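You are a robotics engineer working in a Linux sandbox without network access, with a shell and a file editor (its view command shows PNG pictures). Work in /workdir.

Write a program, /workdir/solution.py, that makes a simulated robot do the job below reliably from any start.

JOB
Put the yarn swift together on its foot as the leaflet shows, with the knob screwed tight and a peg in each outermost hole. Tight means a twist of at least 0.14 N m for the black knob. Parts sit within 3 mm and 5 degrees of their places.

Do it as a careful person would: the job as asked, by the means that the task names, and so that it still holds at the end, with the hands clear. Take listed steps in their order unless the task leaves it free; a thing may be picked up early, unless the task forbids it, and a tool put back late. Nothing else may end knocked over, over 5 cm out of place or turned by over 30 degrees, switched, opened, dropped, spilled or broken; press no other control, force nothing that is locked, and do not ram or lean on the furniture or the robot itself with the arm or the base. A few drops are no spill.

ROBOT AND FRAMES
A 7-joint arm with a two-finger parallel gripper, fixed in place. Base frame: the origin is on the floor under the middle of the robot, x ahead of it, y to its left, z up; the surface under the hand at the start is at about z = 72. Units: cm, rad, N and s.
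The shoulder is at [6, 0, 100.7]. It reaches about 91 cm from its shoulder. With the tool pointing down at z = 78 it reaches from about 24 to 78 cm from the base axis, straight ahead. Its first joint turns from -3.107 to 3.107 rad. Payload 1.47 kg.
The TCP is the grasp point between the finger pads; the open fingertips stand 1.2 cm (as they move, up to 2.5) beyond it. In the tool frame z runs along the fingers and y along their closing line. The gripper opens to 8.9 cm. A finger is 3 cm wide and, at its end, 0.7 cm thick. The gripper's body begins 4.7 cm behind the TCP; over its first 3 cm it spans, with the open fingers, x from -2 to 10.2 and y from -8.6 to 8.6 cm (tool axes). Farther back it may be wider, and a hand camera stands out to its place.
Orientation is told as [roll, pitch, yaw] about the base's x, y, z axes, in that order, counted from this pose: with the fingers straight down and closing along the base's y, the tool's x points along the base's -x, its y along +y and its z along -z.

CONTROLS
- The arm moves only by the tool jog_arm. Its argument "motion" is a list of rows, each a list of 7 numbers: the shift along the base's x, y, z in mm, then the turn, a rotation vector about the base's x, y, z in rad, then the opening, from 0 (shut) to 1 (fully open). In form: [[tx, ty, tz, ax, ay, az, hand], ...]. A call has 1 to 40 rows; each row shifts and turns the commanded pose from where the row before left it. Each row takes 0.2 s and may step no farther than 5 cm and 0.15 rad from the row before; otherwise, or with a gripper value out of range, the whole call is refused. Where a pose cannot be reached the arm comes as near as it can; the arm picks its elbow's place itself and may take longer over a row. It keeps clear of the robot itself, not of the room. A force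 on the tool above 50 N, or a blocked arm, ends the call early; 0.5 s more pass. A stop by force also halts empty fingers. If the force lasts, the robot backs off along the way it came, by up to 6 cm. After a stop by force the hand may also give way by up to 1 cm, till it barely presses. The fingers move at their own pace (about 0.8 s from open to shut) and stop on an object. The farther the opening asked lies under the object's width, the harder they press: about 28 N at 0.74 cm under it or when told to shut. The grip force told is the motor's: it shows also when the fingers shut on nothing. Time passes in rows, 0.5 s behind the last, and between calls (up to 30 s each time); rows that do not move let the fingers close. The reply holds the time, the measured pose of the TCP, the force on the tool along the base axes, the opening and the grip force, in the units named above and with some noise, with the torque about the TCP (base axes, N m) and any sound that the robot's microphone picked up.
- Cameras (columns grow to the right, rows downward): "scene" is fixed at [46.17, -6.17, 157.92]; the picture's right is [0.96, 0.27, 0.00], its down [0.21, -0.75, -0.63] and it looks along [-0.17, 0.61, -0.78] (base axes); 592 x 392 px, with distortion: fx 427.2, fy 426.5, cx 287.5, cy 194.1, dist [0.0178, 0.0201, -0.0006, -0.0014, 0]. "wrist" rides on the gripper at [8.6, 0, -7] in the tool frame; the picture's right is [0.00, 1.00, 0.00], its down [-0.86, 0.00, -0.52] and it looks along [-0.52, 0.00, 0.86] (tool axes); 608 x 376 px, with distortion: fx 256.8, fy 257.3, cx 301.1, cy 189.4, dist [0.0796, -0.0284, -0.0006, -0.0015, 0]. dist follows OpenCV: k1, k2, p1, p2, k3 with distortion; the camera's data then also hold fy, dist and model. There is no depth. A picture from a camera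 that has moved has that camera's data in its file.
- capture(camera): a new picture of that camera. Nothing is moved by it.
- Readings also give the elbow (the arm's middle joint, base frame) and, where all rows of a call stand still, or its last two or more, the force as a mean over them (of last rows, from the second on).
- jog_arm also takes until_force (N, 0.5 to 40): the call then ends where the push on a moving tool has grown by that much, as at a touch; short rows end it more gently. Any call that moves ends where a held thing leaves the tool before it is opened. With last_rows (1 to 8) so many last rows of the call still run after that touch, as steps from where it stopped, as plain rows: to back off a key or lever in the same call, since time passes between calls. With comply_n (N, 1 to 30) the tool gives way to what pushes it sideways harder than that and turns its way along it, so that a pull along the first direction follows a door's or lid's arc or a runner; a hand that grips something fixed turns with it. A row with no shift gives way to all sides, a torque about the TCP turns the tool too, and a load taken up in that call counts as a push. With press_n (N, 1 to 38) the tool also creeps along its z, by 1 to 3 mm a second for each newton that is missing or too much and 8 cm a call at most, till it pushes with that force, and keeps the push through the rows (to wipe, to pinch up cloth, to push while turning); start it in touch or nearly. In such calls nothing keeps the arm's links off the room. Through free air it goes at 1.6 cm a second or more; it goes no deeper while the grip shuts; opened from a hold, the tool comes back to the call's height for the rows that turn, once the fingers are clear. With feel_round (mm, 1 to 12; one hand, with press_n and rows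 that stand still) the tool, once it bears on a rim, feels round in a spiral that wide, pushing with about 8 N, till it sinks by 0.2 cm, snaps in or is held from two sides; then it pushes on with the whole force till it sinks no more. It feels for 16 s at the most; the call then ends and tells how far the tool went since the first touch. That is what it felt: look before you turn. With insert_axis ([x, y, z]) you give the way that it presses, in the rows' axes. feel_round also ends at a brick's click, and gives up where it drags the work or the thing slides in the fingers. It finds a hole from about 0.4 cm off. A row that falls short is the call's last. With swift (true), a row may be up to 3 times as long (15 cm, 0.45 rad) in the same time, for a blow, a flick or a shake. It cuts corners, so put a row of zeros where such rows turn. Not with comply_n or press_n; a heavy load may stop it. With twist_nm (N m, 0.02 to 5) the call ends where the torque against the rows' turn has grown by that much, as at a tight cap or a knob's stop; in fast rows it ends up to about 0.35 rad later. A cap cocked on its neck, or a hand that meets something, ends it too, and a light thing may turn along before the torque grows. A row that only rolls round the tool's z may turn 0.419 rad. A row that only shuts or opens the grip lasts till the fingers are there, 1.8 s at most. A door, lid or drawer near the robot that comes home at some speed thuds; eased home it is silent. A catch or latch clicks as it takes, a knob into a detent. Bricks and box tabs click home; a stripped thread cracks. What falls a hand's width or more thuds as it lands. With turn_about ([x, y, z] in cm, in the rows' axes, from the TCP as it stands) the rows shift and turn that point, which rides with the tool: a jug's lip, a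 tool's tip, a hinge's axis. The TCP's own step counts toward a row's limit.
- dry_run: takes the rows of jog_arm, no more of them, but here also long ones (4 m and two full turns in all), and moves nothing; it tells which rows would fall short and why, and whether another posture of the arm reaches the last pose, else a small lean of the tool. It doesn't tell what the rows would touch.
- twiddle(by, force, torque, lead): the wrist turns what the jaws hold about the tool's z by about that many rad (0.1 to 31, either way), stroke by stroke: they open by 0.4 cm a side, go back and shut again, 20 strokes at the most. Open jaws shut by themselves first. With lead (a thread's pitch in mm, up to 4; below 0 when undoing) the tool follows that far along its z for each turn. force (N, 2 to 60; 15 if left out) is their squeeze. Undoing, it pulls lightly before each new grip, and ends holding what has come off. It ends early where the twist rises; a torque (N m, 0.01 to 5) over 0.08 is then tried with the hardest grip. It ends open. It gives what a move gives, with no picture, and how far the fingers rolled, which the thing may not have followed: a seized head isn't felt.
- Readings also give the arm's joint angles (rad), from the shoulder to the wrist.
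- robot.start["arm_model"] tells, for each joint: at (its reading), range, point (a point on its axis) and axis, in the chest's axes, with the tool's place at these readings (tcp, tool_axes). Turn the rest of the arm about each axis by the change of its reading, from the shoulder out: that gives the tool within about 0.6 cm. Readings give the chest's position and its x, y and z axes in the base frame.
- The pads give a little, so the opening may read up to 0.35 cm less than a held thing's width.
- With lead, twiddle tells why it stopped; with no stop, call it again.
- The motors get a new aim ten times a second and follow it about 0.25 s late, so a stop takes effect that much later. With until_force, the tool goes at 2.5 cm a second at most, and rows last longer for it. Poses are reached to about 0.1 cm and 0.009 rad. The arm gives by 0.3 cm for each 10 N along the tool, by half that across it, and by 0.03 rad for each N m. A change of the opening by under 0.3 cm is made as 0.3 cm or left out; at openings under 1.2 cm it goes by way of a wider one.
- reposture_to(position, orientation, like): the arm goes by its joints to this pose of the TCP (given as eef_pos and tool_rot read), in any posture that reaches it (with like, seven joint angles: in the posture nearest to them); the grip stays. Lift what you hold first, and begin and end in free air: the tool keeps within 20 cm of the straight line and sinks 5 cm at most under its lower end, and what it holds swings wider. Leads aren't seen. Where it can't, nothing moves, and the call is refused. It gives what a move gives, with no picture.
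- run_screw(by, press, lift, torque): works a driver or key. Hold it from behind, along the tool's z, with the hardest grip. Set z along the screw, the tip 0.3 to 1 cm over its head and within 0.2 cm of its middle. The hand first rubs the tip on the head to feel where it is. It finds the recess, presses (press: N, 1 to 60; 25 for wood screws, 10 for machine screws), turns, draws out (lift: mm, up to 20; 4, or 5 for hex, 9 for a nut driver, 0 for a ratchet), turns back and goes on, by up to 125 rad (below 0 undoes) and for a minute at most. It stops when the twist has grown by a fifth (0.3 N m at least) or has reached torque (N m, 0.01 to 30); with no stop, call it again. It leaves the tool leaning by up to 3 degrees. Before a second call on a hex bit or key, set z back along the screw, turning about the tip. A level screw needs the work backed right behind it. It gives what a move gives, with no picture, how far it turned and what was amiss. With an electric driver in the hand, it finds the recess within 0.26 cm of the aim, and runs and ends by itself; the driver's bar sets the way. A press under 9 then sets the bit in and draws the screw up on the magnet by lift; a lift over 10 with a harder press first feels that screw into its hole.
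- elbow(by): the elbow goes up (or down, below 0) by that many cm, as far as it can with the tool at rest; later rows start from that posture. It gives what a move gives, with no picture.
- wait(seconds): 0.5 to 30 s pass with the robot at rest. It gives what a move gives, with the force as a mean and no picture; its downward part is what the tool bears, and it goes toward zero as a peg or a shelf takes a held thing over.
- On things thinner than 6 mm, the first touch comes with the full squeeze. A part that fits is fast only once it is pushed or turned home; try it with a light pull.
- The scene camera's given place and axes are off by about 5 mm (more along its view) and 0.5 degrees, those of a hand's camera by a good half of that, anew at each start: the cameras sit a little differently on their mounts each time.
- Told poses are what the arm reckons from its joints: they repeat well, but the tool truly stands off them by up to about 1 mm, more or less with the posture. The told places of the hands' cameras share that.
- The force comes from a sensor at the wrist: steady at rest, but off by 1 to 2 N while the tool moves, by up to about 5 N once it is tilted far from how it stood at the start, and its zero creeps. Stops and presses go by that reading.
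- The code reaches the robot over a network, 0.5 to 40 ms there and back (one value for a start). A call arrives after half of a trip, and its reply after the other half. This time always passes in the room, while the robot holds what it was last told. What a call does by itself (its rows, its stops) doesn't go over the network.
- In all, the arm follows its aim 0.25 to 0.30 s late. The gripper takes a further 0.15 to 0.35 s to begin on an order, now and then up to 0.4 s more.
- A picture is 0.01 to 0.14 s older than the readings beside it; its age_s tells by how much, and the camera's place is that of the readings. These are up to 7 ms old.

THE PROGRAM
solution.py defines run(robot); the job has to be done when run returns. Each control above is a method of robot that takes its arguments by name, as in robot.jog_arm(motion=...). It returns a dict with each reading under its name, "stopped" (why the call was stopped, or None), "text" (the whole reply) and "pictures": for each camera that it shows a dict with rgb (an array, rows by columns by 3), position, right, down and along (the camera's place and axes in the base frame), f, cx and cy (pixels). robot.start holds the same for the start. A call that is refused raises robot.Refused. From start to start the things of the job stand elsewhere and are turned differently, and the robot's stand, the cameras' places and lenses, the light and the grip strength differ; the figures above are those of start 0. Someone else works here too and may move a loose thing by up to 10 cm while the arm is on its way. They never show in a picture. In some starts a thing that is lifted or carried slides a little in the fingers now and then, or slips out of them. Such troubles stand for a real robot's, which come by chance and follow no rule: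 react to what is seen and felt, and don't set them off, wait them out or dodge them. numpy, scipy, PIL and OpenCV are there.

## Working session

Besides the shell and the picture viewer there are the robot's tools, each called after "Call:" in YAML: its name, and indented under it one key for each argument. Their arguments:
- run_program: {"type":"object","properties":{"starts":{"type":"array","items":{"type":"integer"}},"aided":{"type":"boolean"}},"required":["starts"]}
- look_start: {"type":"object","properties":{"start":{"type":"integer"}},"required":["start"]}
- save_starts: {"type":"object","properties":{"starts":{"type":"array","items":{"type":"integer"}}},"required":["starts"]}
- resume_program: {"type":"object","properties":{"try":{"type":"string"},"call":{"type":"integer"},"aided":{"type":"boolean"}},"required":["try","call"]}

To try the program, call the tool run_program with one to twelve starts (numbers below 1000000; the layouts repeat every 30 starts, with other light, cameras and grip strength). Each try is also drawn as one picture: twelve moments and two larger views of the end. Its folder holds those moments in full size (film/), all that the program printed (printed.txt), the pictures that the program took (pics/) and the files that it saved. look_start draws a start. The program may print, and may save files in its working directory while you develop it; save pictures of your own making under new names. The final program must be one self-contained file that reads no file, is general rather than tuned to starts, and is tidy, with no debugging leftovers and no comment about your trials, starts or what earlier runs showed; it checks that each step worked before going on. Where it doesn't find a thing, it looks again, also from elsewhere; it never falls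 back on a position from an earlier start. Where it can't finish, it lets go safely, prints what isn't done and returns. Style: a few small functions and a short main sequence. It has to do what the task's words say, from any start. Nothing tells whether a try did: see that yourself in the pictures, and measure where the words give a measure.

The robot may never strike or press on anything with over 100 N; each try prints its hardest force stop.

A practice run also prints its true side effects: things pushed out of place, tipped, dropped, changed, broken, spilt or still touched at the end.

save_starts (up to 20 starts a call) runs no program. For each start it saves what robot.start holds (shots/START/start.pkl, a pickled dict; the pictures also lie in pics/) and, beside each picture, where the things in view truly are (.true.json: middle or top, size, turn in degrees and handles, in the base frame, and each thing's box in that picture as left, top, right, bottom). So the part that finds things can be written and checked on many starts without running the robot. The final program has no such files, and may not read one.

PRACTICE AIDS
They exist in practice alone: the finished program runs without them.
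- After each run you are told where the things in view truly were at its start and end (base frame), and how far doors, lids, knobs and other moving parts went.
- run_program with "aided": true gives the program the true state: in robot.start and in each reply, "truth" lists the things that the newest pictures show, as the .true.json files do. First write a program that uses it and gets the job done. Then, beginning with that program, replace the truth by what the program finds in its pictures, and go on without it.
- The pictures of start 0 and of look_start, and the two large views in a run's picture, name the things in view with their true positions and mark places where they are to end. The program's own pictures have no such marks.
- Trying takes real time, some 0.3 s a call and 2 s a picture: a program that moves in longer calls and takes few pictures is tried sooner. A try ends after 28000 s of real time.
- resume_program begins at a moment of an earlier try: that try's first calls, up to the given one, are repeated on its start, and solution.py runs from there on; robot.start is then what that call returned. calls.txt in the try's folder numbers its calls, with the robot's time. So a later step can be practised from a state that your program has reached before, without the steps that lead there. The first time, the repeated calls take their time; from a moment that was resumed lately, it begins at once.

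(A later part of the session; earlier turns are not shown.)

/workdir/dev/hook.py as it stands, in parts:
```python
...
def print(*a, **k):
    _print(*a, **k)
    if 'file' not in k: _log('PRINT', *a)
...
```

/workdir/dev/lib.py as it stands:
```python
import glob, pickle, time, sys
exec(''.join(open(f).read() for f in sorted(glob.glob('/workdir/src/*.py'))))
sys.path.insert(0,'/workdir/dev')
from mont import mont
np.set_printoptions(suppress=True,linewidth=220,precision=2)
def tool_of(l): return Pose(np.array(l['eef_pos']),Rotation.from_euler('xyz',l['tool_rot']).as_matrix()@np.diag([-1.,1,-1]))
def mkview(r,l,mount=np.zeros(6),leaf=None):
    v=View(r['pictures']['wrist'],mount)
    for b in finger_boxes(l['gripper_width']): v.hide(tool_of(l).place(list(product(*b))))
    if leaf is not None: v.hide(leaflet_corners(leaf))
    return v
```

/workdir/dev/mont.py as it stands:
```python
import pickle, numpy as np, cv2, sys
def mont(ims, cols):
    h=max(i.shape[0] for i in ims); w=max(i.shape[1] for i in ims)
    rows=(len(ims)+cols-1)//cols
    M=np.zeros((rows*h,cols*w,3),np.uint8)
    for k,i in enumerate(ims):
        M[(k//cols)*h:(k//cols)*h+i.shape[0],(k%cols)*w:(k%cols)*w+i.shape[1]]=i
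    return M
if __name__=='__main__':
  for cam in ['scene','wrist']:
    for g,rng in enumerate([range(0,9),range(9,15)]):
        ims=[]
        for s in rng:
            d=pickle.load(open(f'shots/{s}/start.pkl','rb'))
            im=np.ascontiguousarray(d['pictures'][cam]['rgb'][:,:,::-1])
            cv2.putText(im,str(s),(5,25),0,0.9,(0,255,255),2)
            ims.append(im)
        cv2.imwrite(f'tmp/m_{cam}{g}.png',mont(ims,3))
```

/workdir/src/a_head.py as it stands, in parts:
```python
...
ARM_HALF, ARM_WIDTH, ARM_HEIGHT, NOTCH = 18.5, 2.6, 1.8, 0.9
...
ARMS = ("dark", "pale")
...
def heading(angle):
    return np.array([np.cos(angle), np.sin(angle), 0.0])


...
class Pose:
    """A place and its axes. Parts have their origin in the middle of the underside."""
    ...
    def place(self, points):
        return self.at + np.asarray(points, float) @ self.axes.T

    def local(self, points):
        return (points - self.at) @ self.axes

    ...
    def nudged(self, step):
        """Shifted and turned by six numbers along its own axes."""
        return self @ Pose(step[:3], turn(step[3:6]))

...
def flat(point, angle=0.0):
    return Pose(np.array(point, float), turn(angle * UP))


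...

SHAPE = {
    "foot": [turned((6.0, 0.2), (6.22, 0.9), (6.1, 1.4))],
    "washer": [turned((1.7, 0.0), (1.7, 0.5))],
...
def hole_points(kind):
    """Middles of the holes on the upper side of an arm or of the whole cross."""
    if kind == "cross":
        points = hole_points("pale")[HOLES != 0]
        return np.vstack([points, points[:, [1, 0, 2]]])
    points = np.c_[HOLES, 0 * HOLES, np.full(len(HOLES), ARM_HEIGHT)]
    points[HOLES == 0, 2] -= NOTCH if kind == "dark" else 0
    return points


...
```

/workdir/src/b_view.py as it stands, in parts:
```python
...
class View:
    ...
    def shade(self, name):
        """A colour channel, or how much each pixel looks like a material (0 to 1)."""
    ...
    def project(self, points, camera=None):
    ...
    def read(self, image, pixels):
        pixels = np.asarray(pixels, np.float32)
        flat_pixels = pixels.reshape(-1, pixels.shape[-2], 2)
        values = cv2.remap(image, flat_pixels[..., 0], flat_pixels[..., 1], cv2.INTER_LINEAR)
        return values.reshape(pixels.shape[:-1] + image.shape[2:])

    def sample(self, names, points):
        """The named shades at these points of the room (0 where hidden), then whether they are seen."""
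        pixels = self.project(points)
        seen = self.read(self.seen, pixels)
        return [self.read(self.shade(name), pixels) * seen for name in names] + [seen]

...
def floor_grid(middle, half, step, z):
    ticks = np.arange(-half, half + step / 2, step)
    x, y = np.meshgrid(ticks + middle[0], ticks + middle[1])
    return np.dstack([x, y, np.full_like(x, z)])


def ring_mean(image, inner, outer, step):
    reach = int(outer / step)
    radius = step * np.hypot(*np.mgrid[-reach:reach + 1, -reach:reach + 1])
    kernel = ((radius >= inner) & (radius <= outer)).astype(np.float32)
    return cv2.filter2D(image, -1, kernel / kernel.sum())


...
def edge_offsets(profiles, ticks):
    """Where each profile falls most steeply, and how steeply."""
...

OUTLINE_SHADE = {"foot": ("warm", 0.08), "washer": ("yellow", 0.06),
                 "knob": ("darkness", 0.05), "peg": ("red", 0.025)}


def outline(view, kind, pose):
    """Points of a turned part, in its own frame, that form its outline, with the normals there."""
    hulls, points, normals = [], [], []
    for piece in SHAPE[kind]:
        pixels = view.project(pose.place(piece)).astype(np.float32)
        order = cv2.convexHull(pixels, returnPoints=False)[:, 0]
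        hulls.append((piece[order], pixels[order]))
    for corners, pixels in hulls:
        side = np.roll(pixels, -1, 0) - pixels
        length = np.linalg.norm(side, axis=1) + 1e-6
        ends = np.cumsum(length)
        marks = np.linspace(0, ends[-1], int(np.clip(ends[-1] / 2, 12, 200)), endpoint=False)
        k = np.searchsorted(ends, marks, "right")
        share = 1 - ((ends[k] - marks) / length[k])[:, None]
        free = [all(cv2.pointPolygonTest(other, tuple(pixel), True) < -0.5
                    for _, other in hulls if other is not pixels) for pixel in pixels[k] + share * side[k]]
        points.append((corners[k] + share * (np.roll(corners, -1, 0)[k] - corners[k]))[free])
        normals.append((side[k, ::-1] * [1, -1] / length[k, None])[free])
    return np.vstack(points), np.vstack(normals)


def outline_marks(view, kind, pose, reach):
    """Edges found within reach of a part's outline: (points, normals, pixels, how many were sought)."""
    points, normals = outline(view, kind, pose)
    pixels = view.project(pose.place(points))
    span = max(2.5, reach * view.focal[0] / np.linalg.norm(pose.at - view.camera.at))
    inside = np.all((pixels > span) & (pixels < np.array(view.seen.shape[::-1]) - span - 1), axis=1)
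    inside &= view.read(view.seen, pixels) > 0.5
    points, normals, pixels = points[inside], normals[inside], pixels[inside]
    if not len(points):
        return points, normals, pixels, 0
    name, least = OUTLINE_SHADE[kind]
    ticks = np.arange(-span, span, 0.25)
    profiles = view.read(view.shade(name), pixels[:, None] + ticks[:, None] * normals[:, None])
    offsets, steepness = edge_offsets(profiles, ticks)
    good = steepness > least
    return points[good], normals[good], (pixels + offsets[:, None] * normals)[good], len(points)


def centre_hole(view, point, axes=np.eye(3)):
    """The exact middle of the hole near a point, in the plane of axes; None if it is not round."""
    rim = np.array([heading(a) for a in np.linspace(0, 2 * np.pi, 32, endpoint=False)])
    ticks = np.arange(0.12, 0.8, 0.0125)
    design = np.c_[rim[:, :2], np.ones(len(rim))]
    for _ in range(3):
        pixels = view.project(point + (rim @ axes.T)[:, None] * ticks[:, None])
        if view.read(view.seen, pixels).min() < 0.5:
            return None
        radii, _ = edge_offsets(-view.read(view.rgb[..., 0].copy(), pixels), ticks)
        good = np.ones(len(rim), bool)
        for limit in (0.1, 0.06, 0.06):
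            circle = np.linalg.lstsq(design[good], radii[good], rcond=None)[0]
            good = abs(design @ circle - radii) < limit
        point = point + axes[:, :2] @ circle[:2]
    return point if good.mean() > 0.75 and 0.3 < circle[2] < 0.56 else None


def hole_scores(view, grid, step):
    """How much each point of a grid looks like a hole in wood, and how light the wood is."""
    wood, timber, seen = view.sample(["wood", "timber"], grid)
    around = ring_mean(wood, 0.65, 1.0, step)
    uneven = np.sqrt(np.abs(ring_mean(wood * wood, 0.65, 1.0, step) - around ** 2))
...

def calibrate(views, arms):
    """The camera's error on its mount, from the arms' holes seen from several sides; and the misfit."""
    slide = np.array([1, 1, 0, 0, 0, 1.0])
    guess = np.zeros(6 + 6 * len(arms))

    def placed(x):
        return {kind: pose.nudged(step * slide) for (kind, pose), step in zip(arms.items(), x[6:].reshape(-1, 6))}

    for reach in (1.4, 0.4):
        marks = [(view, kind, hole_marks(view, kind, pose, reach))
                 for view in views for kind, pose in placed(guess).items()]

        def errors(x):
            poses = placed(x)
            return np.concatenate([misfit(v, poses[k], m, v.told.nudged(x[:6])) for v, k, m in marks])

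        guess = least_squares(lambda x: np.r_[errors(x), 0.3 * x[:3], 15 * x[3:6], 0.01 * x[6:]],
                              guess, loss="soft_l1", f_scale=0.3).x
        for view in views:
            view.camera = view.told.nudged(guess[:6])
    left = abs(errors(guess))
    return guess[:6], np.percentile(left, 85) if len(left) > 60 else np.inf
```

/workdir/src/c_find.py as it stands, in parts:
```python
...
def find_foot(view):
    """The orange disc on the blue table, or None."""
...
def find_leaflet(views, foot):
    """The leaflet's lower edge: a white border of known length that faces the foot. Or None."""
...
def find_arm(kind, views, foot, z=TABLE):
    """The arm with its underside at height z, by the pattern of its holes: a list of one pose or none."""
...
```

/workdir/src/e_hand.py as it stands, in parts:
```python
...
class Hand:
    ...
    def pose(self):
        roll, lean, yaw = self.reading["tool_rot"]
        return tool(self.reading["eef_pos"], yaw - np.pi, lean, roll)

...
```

```bash
cd /workdir && cut -c1-200 runs/016_start9/log.txt | grep -v "^  \[.*pic" | head -120; wc -l src/*
```

```text
  [1] reposture_to t=3.3 [30.49, 40.0, 106.02] F [-0.1, 0.1, -0.1] w 8.88   
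    measure foot [30.93 40.59 72.  ] ang 0.0 tilt 0.0 moved [-0.07  0.09  0.  ] share 0.64 views 3 
    calibrate (array([-0.16,  0.1 , -0.59, -0.  , -0.  ,  0.  ]), np.float64(0.17223692066172444))
    measure foot [30.68 40.72 72.  ] ang 0.0 tilt 0.0 moved [-0.24  0.12  0.  ] share 0.95 views 6 
survey
    measure washer [37.92 22.67 73.21] ang 0.0 tilt 0.0 moved [-0.01 -0.05  0.81] share 1.00 views 3 | err [ 0.02 -0.03  0.06] truetilt 0
    measure dark [17.88 56.64 72.  ] ang 43.6 tilt 0.0 moved [ 0.02 -0.02  0.  ] share 1.00 views 3 | err [-0.02  0.04  0.  ] dyaw -0.4 truetilt 0
    measure pale [21.78 71.62 72.  ] ang -144.6 tilt 0.0 moved [-0.03  0.08  0.  ] share 0.80 views 3 | err [-0.02  0.02  0.  ] dyaw 0.4 truetilt 0
    measure knob [35.09 50.09 72.14] ang 0.0 tilt 0.0 moved [-0.1   0.12 -0.26] share 0.97 views 3 | err [-0.11 -0.01  0.14] truetilt 0
    measure knob [49.74 19.4  72.18] ang 0.0 tilt 0.0 moved [ 0.3   0.18 -0.22] share 0.16 views 3 | err [ 14.54 -30.7    0.18] truetilt 0
    measure knob [46.34 15.89 72.23] ang 0.0 tilt 0.0 moved [-0.1  -0.33 -0.17] share 0.17 views 3 | err [ 11.14 -34.21   0.23] truetilt 0
    measure peg [50.01 34.63 72.5 ] ang 0.0 tilt 0.0 moved [-0.07  0.11  0.  ] share 0.81 views 3 | err [-0.09  0.03  0.  ] truetilt 0
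    measure peg [47.01 32.29 72.5 ] ang 0.0 tilt 0.0 moved [-0.07  0.17  0.  ] share 0.83 views 3 | err [-0.09 -0.01  0.  ] truetilt 0
    measure peg [52.35 31.62 72.5 ] ang 0.0 tilt 0.0 moved [ 0.07 -0.1   0.  ] share 0.88 views 3 | err [-0.05  0.02  0.  ] truetilt 0
    measure peg [49.37 29.25 72.5 ] ang 0.0 tilt 0.0 moved [-0.12 -0.07  0.  ] share 0.87 views 3 | err [-0.03 -0.05  0.  ] truetilt 0
pick washer
    measure washer [37.9  22.69 73.16] ang 0.0 tilt 0.0 moved [-0.02  0.02 -0.05] share 0.95 views 2 | err [-0.   -0.01  0.01] truetilt 0
    measure washer [37.89 22.7  73.14] ang 0.0 tilt 0.0 moved [-0.01  0.01 -0.02] share 0.91 views 1 | err [-0.01  0.   -0.01] truetilt 0
  [26] jog_arm t=61.8 [37.85, 22.68, 75.61] F [-0.1, 0.0, 0.1] w 4.77   
insert
    measure washer [30.62 40.73 82.15] ang 20.2 tilt 0.3 moved [-0.03 -0.02 -0.01] share 1.00 views 1 | err [-0.08 -0.07 -0.  ] truetilt 0
    measure foot [30.7  40.65 72.  ] ang 0.0 tilt 0.0 moved [ 0.02 -0.07  0.  ] share 0.86 views 1 
  [35] jog_arm t=76.2 [30.68, 40.65, 82.03] F [-0.1, 0.2, 0.4] w 3.39 stopped in row 12: the force on the tool changed by as much as was asked; the commanded pose now lies on the r  
    measure washer [30.71 40.66 82.18] ang 20.2 tilt 0.3 moved [ 0.    0.02 -0.01] share 1.00 views 1 | err [-0.09 -0.04 -0.07] truetilt 0
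    measure foot [30.72 40.67 72.  ] ang 0.0 tilt 0.0 moved [ 0.04 -0.05  0.  ] share 0.84 views 1 
  [41] jog_arm t=87.3 [30.7, 40.56, 79.88] F [-0.2, 0.1, -0.3] w 3.39   
    let_go washer [30.7  40.61 77.41] F [-0.2, 0.1, -0.3]
    measure foot [30.7  40.69 72.  ] ang 0.0 tilt 0.0 moved [ 0.02 -0.03  0.  ] share 1.00 views 2 
    measure washer [30.74 40.68 77.21] ang 20.0 tilt 0.3 moved [ 0.04 -0.01  0.01] share 0.83 views 2 | err [-0.06  0.08 -0.04] truetilt 0
    is_seated True
survey
    measure dark [17.89 56.65 72.  ] ang 43.6 tilt 0.0 moved [ 0.03 -0.01  0.  ] share 1.00 views 3 | err [-0.01  0.05  0.  ] dyaw -0.4 truetilt 0
    measure pale [21.78 71.61 72.  ] ang -144.6 tilt 0.0 moved [-0.03  0.07  0.  ] share 0.80 views 3 | err [-0.02  0.01  0.  ] dyaw 0.4 truetilt 0
    measure knob [35.11 50.1  72.19] ang 0.0 tilt 0.0 moved [-0.07  0.13 -0.21] share 0.98 views 3 | err [-0.09 -0.    0.19] truetilt 0
    measure knob [49.32 19.1  72.22] ang 0.0 tilt 0.0 moved [-0.12  0.13 -0.18] share 0.18 views 3 | err [ 14.12 -31.     0.22] truetilt 0
    measure knob [-6.27 52.33 72.48] ang 0.0 tilt 0.0 moved [-0.2   0.11  0.08] share 0.29 views 3 | err [-41.47   2.23   0.48] truetilt 0
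    measure peg [47.01 32.31 72.5 ] ang 0.0 tilt 0.0 moved [-0.08  0.19  0.  ] share 0.82 views 3 | err [-0.09  0.01  0.  ] truetilt 0
    measure peg [50.02 34.65 72.5 ] ang 0.0 tilt 0.0 moved [-0.06  0.13  0.  ] share 0.83 views 3 | err [-0.08  0.05  0.  ] truetilt 0
    measure peg [52.36 31.65 72.5 ] ang 0.0 tilt 0.0 moved [ 0.08 -0.07  0.  ] share 0.87 views 3 | err [-0.04  0.05  0.  ] truetilt 0
    measure peg [49.37 29.28 72.5 ] ang 0.0 tilt 0.0 moved [-0.11 -0.04  0.  ] share 0.81 views 3 | err [-0.03 -0.02  0.  ] truetilt 0
    best_cross [1.03 1.7 ]
pick dark
    measure dark [17.88 56.66 72.  ] ang 43.6 tilt 0.0 moved [-0.01  0.01  0.  ] share 1.00 views 2 | err [-0.02  0.06  0.  ] dyaw -0.4 truetilt 0
    measure dark [17.88 56.68 72.  ] ang 43.7 tilt 0.0 moved [-0.    0.02  0.  ] share 1.00 views 1 | err [-0.02  0.08  0.  ] dyaw -0.3 truetilt 0
  [60] jog_arm t=130.8 [15.37, 54.38, 74.76] F [-0.3, 0.1, 0.1] w 4.19   
insert
    measure dark [30.75 40.67 81.92] ang 97.4 tilt 0.2 moved [0. 0. 0.] share 0.00 views 1 | err [-0.05 -0.03  0.02] dyaw 0.4 truetilt 0
    measure foot [30.71 40.65 72.  ] ang 0.0 tilt 0.0 moved [ 0.03 -0.07  0.  ] share 0.72 views 1 
  [69] jog_arm t=148.4 [31.11, 37.35, 80.63] F [-0.1, 0.0, -1.2] w 2.59   
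    let_go dark [30.68 40.7  77.86] F [-0.1, 0.0, -1.2]
    measure foot [30.7  40.64 72.  ] ang 0.0 tilt 0.0 moved [ 0.02 -0.08  0.  ] share 0.80 views 2 
    measure dark [30.7  40.64 77.7 ] ang 97.5 tilt 0.0 moved [0. 0. 0.] share 0.00 views 2 | err [ 0.   -0.06  0.  ] dyaw 0.5 truetilt 0
    measure dark [30.71 40.65 77.7 ] ang 97.5 tilt 0.0 moved [0. 0. 0.] share 0.00 views 2 | err [ 0.01 -0.05  0.  ] dyaw 0.5 truetilt 0
    is_seated False
PRINT the dark is not seen in its seat; looking again
survey
    measure dark [37.61 24.16 72.  ] ang 38.4 tilt 0.0 moved [0. 0. 0.] share 0.00 views 3 | err [  6.91 -16.54  -5.7 ] dyaw -58.6 truetilt 0
    measure pale [21.79 71.59 72.  ] ang -144.6 tilt 0.0 moved [-0.04  0.03  0.  ] share 0.80 views 3 | err [-0.01 -0.01  0.  ] dyaw 0.4 truetilt 0
    measure knob [35.06 50.13 72.13] ang 0.0 tilt 0.0 moved [-0.13 -0.09 -0.27] share 0.78 views 3 | err [-0.14  0.03  0.13] truetilt 0
    measure knob [49.37 18.95 72.07] ang 0.0 tilt 0.0 moved [ 0.18 -0.02 -0.33] share 0.25 views 3 | err [ 14.17 -31.15   0.07] truetilt 0
    measure knob [45.98 15.62 72.21] ang 0.0 tilt 0.0 moved [ 0.04 -0.35 -0.19] share 0.22 views 3 | err [ 10.78 -34.48   0.21] truetilt 0
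    measure peg [47.   32.31 72.5 ] ang 0.0 tilt 0.0 moved [-0.09  0.19  0.  ] share 0.84 views 3 | err [-0.1   0.01  0.  ] truetilt 0
    measure peg [50.   34.66 72.5 ] ang 0.0 tilt 0.0 moved [0.11 0.14 0.  ] share 0.83 views 3 | err [-0.1   0.06  0.  ] truetilt 0
    measure peg [52.35 31.66 72.5 ] ang 0.0 tilt 0.0 moved [ 0.07 -0.06  0.  ] share 0.88 views 3 | err [-0.05  0.06  0.  ] truetilt 0
    measure peg [49.36 29.29 72.5 ] ang 0.0 tilt 0.0 moved [-0.12 -0.02  0.  ] share 0.78 views 3 | err [-0.04 -0.01  0.  ] truetilt 0
    measure dark [38.29 23.38 72.  ] ang 42.3 tilt 0.0 moved [0. 0. 0.] share 0.00 views 3 | err [  7.59 -17.32  -5.7 ] dyaw -54.7 truetilt 0
    measure pale [21.76 71.61 72.  ] ang -144.6 tilt 0.0 moved [0.01 0.16 0.  ] share 1.00 views 3 | err [-0.04  0.01  0.  ] dyaw 0.4 truetilt 0
    measure knob [35.12 50.03 72.25] ang 0.0 tilt 0.0 moved [-0.06 -0.19 -0.15] share 0.74 views 3 | err [-0.08 -0.07  0.25] truetilt 0
    measure knob [55.59 26.64 72.39] ang 0.0 tilt 0.0 moved [ 0.91  0.67 -0.01] share 0.33 views 3 | err [ 20.39 -23.46   0.39] truetilt 0
    measure knob [29.77 11.05 72.46] ang 0.0 tilt 0.0 moved [-0.41 -0.17  0.06] share 0.20 views 3 | err [ -5.43 -39.05   0.46] truetilt 0
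    measure peg [50.03 34.64 72.5 ] ang 0.0 tilt 0.0 moved [0.15 0.12 0.  ] share 0.80 views 3 | err [-0.07  0.04  0.  ] truetilt 0
    measure peg [47.03 32.32 72.5 ] ang 0.0 tilt 0.0 moved [-0.06  0.2   0.  ] share 0.83 views 3 | err [-0.07  0.02  0.  ] truetilt 0
    measure peg [52.37 31.67 72.5 ] ang 0.0 tilt 0.0 moved [ 0.09 -0.05  0.  ] share 0.82 views 3 | err [-0.03  0.07  0.  ] truetilt 0
    measure peg [49.38 29.28 72.5 ] ang 0.0 tilt 0.0 moved [-0.11 -0.04  0.  ] share 0.81 views 3 | err [-0.02 -0.02  0.  ] truetilt 0
    measure dark [57.75 40.31 72.  ] ang -141.3 tilt 0.0 moved [0. 0. 0.] share 0.00 views 3 | err [27.05 -0.39 -5.7 ] dyaw -58.3 truetilt 0
    measure pale [21.76 71.37 72.  ] ang -145.2 tilt 0.0 moved [0. 0. 0.] share 0.00 views 3 | err [-0.04 -0.23  0.  ] dyaw -0.2 truetilt 0
    measure knob [35.07 50.13 72.09] ang 0.0 tilt 0.0 moved [-0.11  0.16 -0.31] share 0.71 views 3 | err [-0.13  0.03  0.09] truetilt 0
    measure knob [-4.6  54.66 72.34] ang 0.0 tilt 0.0 moved [-0.03 -0.06 -0.06] share 0.25 views 3 | err [-39.8    4.56   0.34] truetilt 0
    measure knob [55.41 23.97 72.63] ang 0.0 tilt 0.0 moved [ 0.47 -0.    0.23] share 0.18 views 3 | err [ 20.21 -26.13   0.63] truetilt 0
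    measure peg [49.38 29.27 72.5 ] ang 0.0 tilt 0.0 moved [ 0.09 -0.24  0.  ] share 0.90 views 3 | err [-0.02 -0.03  0.  ] truetilt 0
    measure peg [47.01 32.3  72.5 ] ang 0.0 tilt 0.0 moved [-0.07  0.18  0.  ] share 0.87 views 3 | err [-0.09  0.    0.  ] truetilt 0
    measure peg [50.02 34.69 72.5 ] ang 0.0 tilt 0.0 moved [-0.07  0.17  0.  ] share 0.86 views 3 | err [-0.08  0.09  0.  ] truetilt 0
    measure peg [52.38 31.62 72.5 ] ang 0.0 tilt 0.0 moved [ 0.09 -0.1   0.  ] share 0.91 views 3 | err [-0.02  0.02  0.  ] truetilt 0
    measure pale [21.78 71.61 72.  ] ang -144.6 tilt 0.0 moved [-0.03  0.07  0.  ] share 0.91 views 3 | err [-0.02  0.01  0.  ] dyaw 0.4 truetilt 0
    measure knob [35.06 50.07 72.12] ang 0.0 tilt 0.0 moved [-0.13 -0.15 -0.28] share 0.86 views 3 | err [-0.14 -0.03  0.12] truetilt 0
    measure knob [31.09 10.06 72.46] ang 0.0 tilt 0.0 moved [-0.34  0.09  0.06] share 0.31 views 3 | err [ -4.11 -40.04   0.46] truetilt 0
    measure knob [18.54 20.08 72.69] ang 0.0 tilt 0.0 moved [-0.39 -0.39  0.29] share 0.27 views 3 | err [-16.66 -30.02   0.69] truetilt 0
    measure peg [50.03 34.63 72.5 ] ang 0.0 tilt 0.0 moved [-0.05  0.11  0.  ] share 0.75 views 3 | err [-0.07  0.03  0.  ] truetilt 0
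    measure peg [49.37 29.26 72.5 ] ang 0.0 tilt 0.0 moved [ 0.09 -0.26  0.  ] share 0.81 views 3 | err [-0.03 -0.04  0.  ] truetilt 0
    measure peg [47.04 32.26 72.5 ] ang 0.0 tilt 0.0 moved [-0.05  0.14  0.  ] share 0.80 views 3 | err [-0.06 -0.04  0.  ] truetilt 0
    measure peg [52.38 31.62 72.5 ] ang 0.0 tilt 0.0 moved [-0.11  0.1   0.  ] share 0.79 views 3 | err [-0.02  0.02  0.  ] truetilt 0
PRINT Not done: not found: dark
real 161 cpu 24 calls 99 pics 37
  156 src/a_head.py
  252 src/b_view.py
   84 src/c_find.py
  164 src/d_plan.py
   87 src/e_hand.py
   95 src/f_survey.py
  214 src/g_steps.py
 1052 total
```

```bash
cd /workdir && cat >> dev/lib.py <<'E'
def rundir(a): return sorted(glob.glob(f'/workdir/runs/{a}*'))[-1] if not a.startswith('runs') else a
def pics(run):
    P=pickle.load(open(rundir(run)+'/pics.pkl','rb'))
    for p in P: p['pic']['rgb']=cv2.imdecode(p['pic']['rgb'],1)
    return P
def pv(p,leaf=None): return mkview({'pictures':{'wrist':p['pic']}},p['reading'],p['mount'],leaf)
def held(p): return tool_of(p['reading'])@Pose(*p['load'][1:])
def bgr(p,name='',draw=None):
    im=np.ascontiguousarray(p['pic']['rgb'][:,:,::-1])
    if draw: draw(im)
    im=np.ascontiguousarray(im[::-1,::-1]); cv2.putText(im,str(name),(5,366),0,0.6,(0,255,255),1); return im
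E
cat > dev/v.py <<'E'
from lib import *
P=pics(sys.argv[1]); cv2.imwrite('tmp/a.png',mont([bgr(P[int(i)],i) for i in sys.argv[2:]],3))
E
grep -n "pic " runs/016_start9/log.txt | sed -n 10,26p; python dev/v.py 016 12 13 22 23 24 26
```

```text
26:  [21] pic 9 [33.48, 27.94, 85.69] [0.0, 0.003, -2.452]
27:  [23] pic 10 [42.45, 17.37, 85.59] [0.0, 0.003, -2.443]
29:  [25] pic 11 [37.87, 22.64, 80.1] [0.0, -0.009, -2.443]
33:  [30] pic 12 [30.62, 40.7, 84.61] [-0.002, 0.007, -2.091]
37:  [37] pic 13 [30.71, 40.61, 84.65] [-0.002, 0.007, -2.091]
42:  [45] pic 14 [25.5, 43.6, 89.82] [-0.002, 0.007, -2.099]
43:  [47] pic 15 [35.94, 37.63, 89.86] [-0.002, 0.007, -2.099]
48:  [49] pic 16 [13.93, 52.42, 105.96] [0.002, 0.0, -0.803]
49:  [51] pic 17 [30.02, 44.26, 106.05] [0.0, 0.117, -2.377]
50:  [53] pic 18 [40.92, 25.65, 105.98] [0.0, -0.001, 2.33]
62:  [55] pic 19 [10.68, 59.4, 84.74] [0.002, 0.002, -2.376]
63:  [57] pic 20 [20.29, 49.32, 84.78] [0.002, 0.002, -2.376]
65:  [59] pic 21 [15.59, 54.38, 79.2] [-0.003, -0.002, -2.387]
69:  [64] pic 22 [31.19, 37.31, 84.68] [0.0, 0.0, -1.441]
74:  [73] pic 23 [25.22, 36.57, 90.57] [-0.002, -0.006, -1.441]
75:  [75] pic 24 [36.95, 38.12, 90.6] [0.004, -0.009, -1.444]
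82:  [77] pic 25 [13.98, 52.31, 106.09] [0.0, 0.0, -0.808]
```

View /workdir/tmp/a.png

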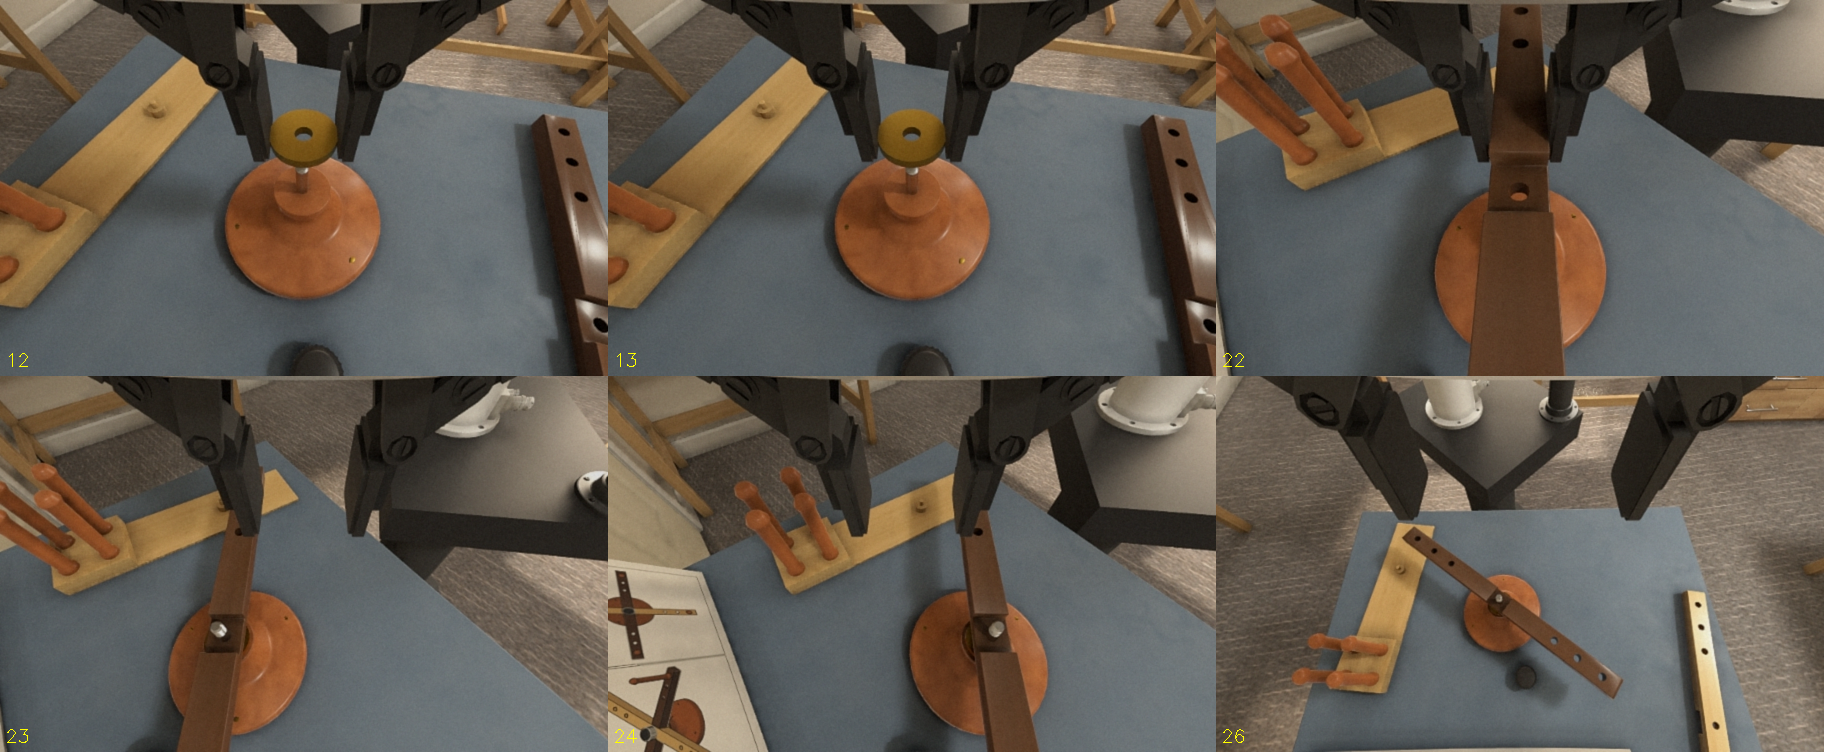

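```bash
cd /workdir && python - <<'E'
p='/workdir/src/a_head.py'; s=open(p).read()
s=s.replace('''SHAPE = {
''','''BAR = np.array(list(product(np.linspace(-ARM_HALF, ARM_HALF, 38), (-ARM_WIDTH / 2, ARM_WIDTH / 2), (0, ARM_HEIGHT))))
SHAPE = {
    "dark": [BAR], "pale": [BAR], "cross": [BAR, BAR[:, [1, 0, 2]]],
''')
s=s.replace('''    if kind == "cross":
''','''    if kind not in ARMS + ("cross",):
        return np.zeros((0, 3))
    if kind == "cross":
''')
open(p,'w').write(s)

p='/workdir/src/b_view.py'; s=open(p).read()
s=s.replace('''OUTLINE_SHADE = {"foot": ("warm", 0.08), "washer": ("yellow", 0.06),
                 "knob": ("darkness", 0.05), "peg": ("red", 0.025)}''','''# The shade that falls at a part's outline, and by how much per pixel at least.
OUTLINE_SHADE = {"washer": ("yellow", 0.06), "knob": ("darkness", 0.05), "peg": ("red", 0.025),
                 **dict.fromkeys(("foot", "cross") + ARMS, ("warm", 0.07))}''')
a=s.index("def outline(view"); b=s.index("    for corners, pixels in hulls:")
s=s[:a]+'''def outline(view, kind, pose):
    """Points of a part, in its own frame, that form its outline, with the normals there."""
    hulls, points, normals = [], [np.zeros((0, 3))], [np.zeros((0, 2))]
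    for piece in SHAPE[kind]:
        seen_from = view.camera.local(pose.place(piece))
        piece = piece[np.hypot(*seen_from[:, :2].T) < 1.6 * seen_from[:, 2]]
        if len(piece) > 2:
            pixels = view.project(pose.place(piece)).astype(np.float32)
            order = cv2.convexHull(pixels, returnPoints=False)[:, 0]
            hulls.append((piece[order], pixels[order]))
'''+s[b:]
a=s.index("def outline_marks"); b=s.index("def calibrate")
s=s[:a]+'''def outline_marks(view, kind, pose, reach):
    """Edges sought within reach of a part's outline: rows of point, normal and pixel (nan where none is found)."""
    points, normals = outline(view, kind, pose)
    if not len(points):
        return np.zeros((0, 7))
    pixels = view.project(pose.place(points))
    span = max(2.5, reach * view.focal[0] / np.linalg.norm(pose.at - view.camera.at))
    ticks = np.arange(-span, span, 0.25)
    lines = pixels[:, None] + ticks[:, None] * normals[:, None]
    name, least = OUTLINE_SHADE[kind]
    offsets, steepness = edge_offsets(view.read(view.shade(name), lines), ticks)
    offsets[steepness < least] = np.nan
    inside = np.all((pixels > span) & (pixels < np.array(view.seen.shape[::-1]) - span - 1), axis=1)
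    return np.c_[points, normals, pixels + offsets[:, None] * normals][inside & (view.read(view.seen, pixels) > 0.5)]


def centre_hole(view, point, axes):
    """The exact middle of the hole near a point, in the plane of axes; nan if it is not round."""
    rim = np.array([heading(a) for a in np.linspace(0, 2 * np.pi, 32, endpoint=False)])
    ticks = np.arange(0.15, 0.85, 0.0125)
    design = np.c_[rim[:, :2], np.ones(len(rim))]
    for _ in range(4):
        colours = np.log(view.read(view.rgb, view.project(point + (rim @ axes.T)[:, None] * ticks[:, None])) + 8)
        unlike_wood = np.linalg.norm(colours - colours[:, -8:].mean(1, keepdims=True), axis=-1)
        radii, _ = edge_offsets(np.tanh(unlike_wood / 0.6), ticks)
        good = np.ones(len(rim), bool)
        for limit in (0.12, 0.08, 0.05):
            circle = np.linalg.lstsq(design[good], radii[good], rcond=None)[0]
            good = abs(design @ circle - radii) < limit
        point = point + axes[:, :2] @ circle[:2]
    return point if good.mean() > 0.7 and 0.35 < circle[2] < 0.62 else np.full(3, np.nan)


def hole_scores(view, grid, step):
    """How much each point of a grid looks like a dark hole in wood, and how light the wood is."""
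    wood, timber, seen = view.sample(["wood", "timber"], grid)
    around = ring_mean(wood, 0.65, 1.0, step)
    uneven = np.sqrt(np.abs(ring_mean(wood * wood, 0.65, 1.0, step) - around ** 2))
    score = around - ring_mean(wood, 0, 0.3, step) - uneven
    fits = (ring_mean(timber, 0.65, 1.0, step) > 0.4) & (ring_mean(seen, 0, 1.0, step) > 0.98)
    return score * fits, around


def hole_marks(view, kind, pose, reach=0.0):
    """The holes of an arm, in the form of outline_marks. With reach, the darkest spot that near is taken."""
    marks = []
    for hole in hole_points(kind):
        near, sight = pose.place(hole), view.camera.at - pose.place(hole)
        if (sight @ pose.axes[:, 2] < 0.55 * np.linalg.norm(sight) or np.linalg.norm(sight) > 52
                or view.sample([], pose.place(hole + floor_grid((0, 0), 0.6, 0.6, 0)))[0].min() < 1):
            continue
        if reach:
            grid = pose.place(hole + floor_grid((0, 0), reach + 1.0, 0.1, 0.0))
            near = grid[10:-10, 10:-10].reshape(-1, 3)[hole_scores(view, grid, 0.1)[0][10:-10, 10:-10].argmax()]
        pixel = view.project(centre_hole(view, near, pose.axes))
        marks += [[*hole, *normal, *pixel] for normal in ((1, 0), (0, 1), (-1, 0), (0, -1))]
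    return np.reshape(marks, (-1, 7))


def misfit(view, pose, marks, camera=None):
    """How many pixels each mark that was found lies inside the part's outline."""
    marks = marks[np.isfinite(marks[:, 6])]
    return ((view.project(pose.place(marks[:, :3]), camera) - marks[:, 5:]) * marks[:, 3:5]).sum(1)


def measure(kind, pose, views, slack, reach=0.8):
    """Fit a part to its edges and holes. slack gives how far each of its six freedoms may be off.

    Returns the pose and the share of the sought marks that agree with it.
    """
    scale, guess = np.r_[slack, 0.7], np.zeros(7)
    for search in (reach, reach, reach / 2, 0.15, 0.12):
        near = pose.nudged(guess * scale)
        marks = [outline_marks(view, kind, near, search) for view in views]
        if search < reach / 2:
            marks = [np.vstack([edges] + [hole_marks(view, kind, near)] * 4) for view, edges in zip(views, marks)]

        def errors(x):
            moved = pose.nudged(x * scale)
            return np.concatenate([misfit(view, moved, m) + x[6] * scale[6] for view, m in zip(views, marks)])

        soft = 0.4 + 6 * (search - 0.12)
        guess = least_squares(lambda x: np.r_[0.7 * soft * np.arctan(errors(x) / soft), x], guess).x
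    return pose.nudged(guess * scale), np.sum(abs(errors(guess)) < 1.0) / max(sum(map(len, marks)), 20)


'''+s[b:]
s=s.replace("len(left) > 60","len(left) > 120")
open(p,'w').write(s)
E
cat > dev/t5.py <<'E'
from lib import *
P=pics('016')
def draw(p,kind,pose):
    v=pv(p); m=np.vstack([outline_marks(v,kind,pose,0.12),hole_marks(v,kind,pose)])
    im=cv2.resize(np.ascontiguousarray(p['pic']['rgb'][:,:,::-1]),None,fx=1.5,fy=1.5,interpolation=cv2.INTER_CUBIC)
    px=v.project(pose.place(m[:,:3])); e=((px-m[:,5:])*m[:,3:5]).sum(1)
    for q,x in zip(px,e): cv2.circle(im,tuple(np.round((q+.5)*1.5-.5).astype(int)),1,(0,0,255) if np.isnan(x) else (0,255,0) if abs(x)<1 else (0,255,255),-1)
    return im[::-1,::-1]
if __name__=='__main__':
    ims=[]
    p=P[22]; r,q=measure('dark',held(p),[pv(p)],[.5,.1,.3,0,.05,.02],.4); print(r.at,held(p).at,np.degrees([r.tilt,r.angle]),q); ims.append(draw(p,'dark',r))
    c=flat([30.7,40.64,77.7],np.radians(96.5))
    for I in ([23],[24],[23,24],[25],[26],[27],[25,26,27]):
        t0=time.time(); r,q=measure('dark',c,[pv(P[i]) for i in I],[.1,.1,.5,.02,.02,.1],.8); print(I,r.at,np.degrees([r.tilt,r.angle]),q,time.time()-t0)
        if len(I)==1: ims.append(draw(P[I[0]],'dark',r))
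    cv2.imwrite('tmp/a.png',mont(ims,2))
    V=[pv(p) for p in P[:6]]; foot=find_foot(V[1]); leaf=find_leaflet(V[:3],foot); V=[pv(p,leaf) for p in P[:6]]
    print(calibrate(V,{k:find_arm(k,V[:3],foot)[0] for k in ARMS}))
E
python dev/t5.py
```

```text
[30.73 40.65 81.79] [30.75 40.67 81.92] [ 1.39 97.41] 0.6210526315789474
[23] [30.71 40.64 77.61] [ 0.25 97.23] 0.32407407407407407 0.08226251602172852
[24] [30.7  40.64 77.64] [ 0.06 97.45] 0.24528301886792453 0.1143641471862793
[23, 24] [30.69 40.64 77.67] [ 0.38 97.29] 0.3087557603686636 0.17590093612670898
[25] [30.74 40.64 77.68] [ 0.15 97.17] 0.7071428571428572 0.1382923126220703
[26] [30.65 40.66 77.55] [ 0.44 97.23] 0.6784565916398714 0.16175317764282227
[27] [30.63 40.67 77.92] [ 0.72 97.75] 0.6925675675675675 0.08783841133117676
[25, 26, 27] [30.65 40.66 77.82] [ 0.59 97.34] 0.7236403995560489 0.3633871078491211
(array([-0.17,  0.11, -0.59, -0.  , -0.  ,  0.  ]), np.float64(0.17446416557692146))
```

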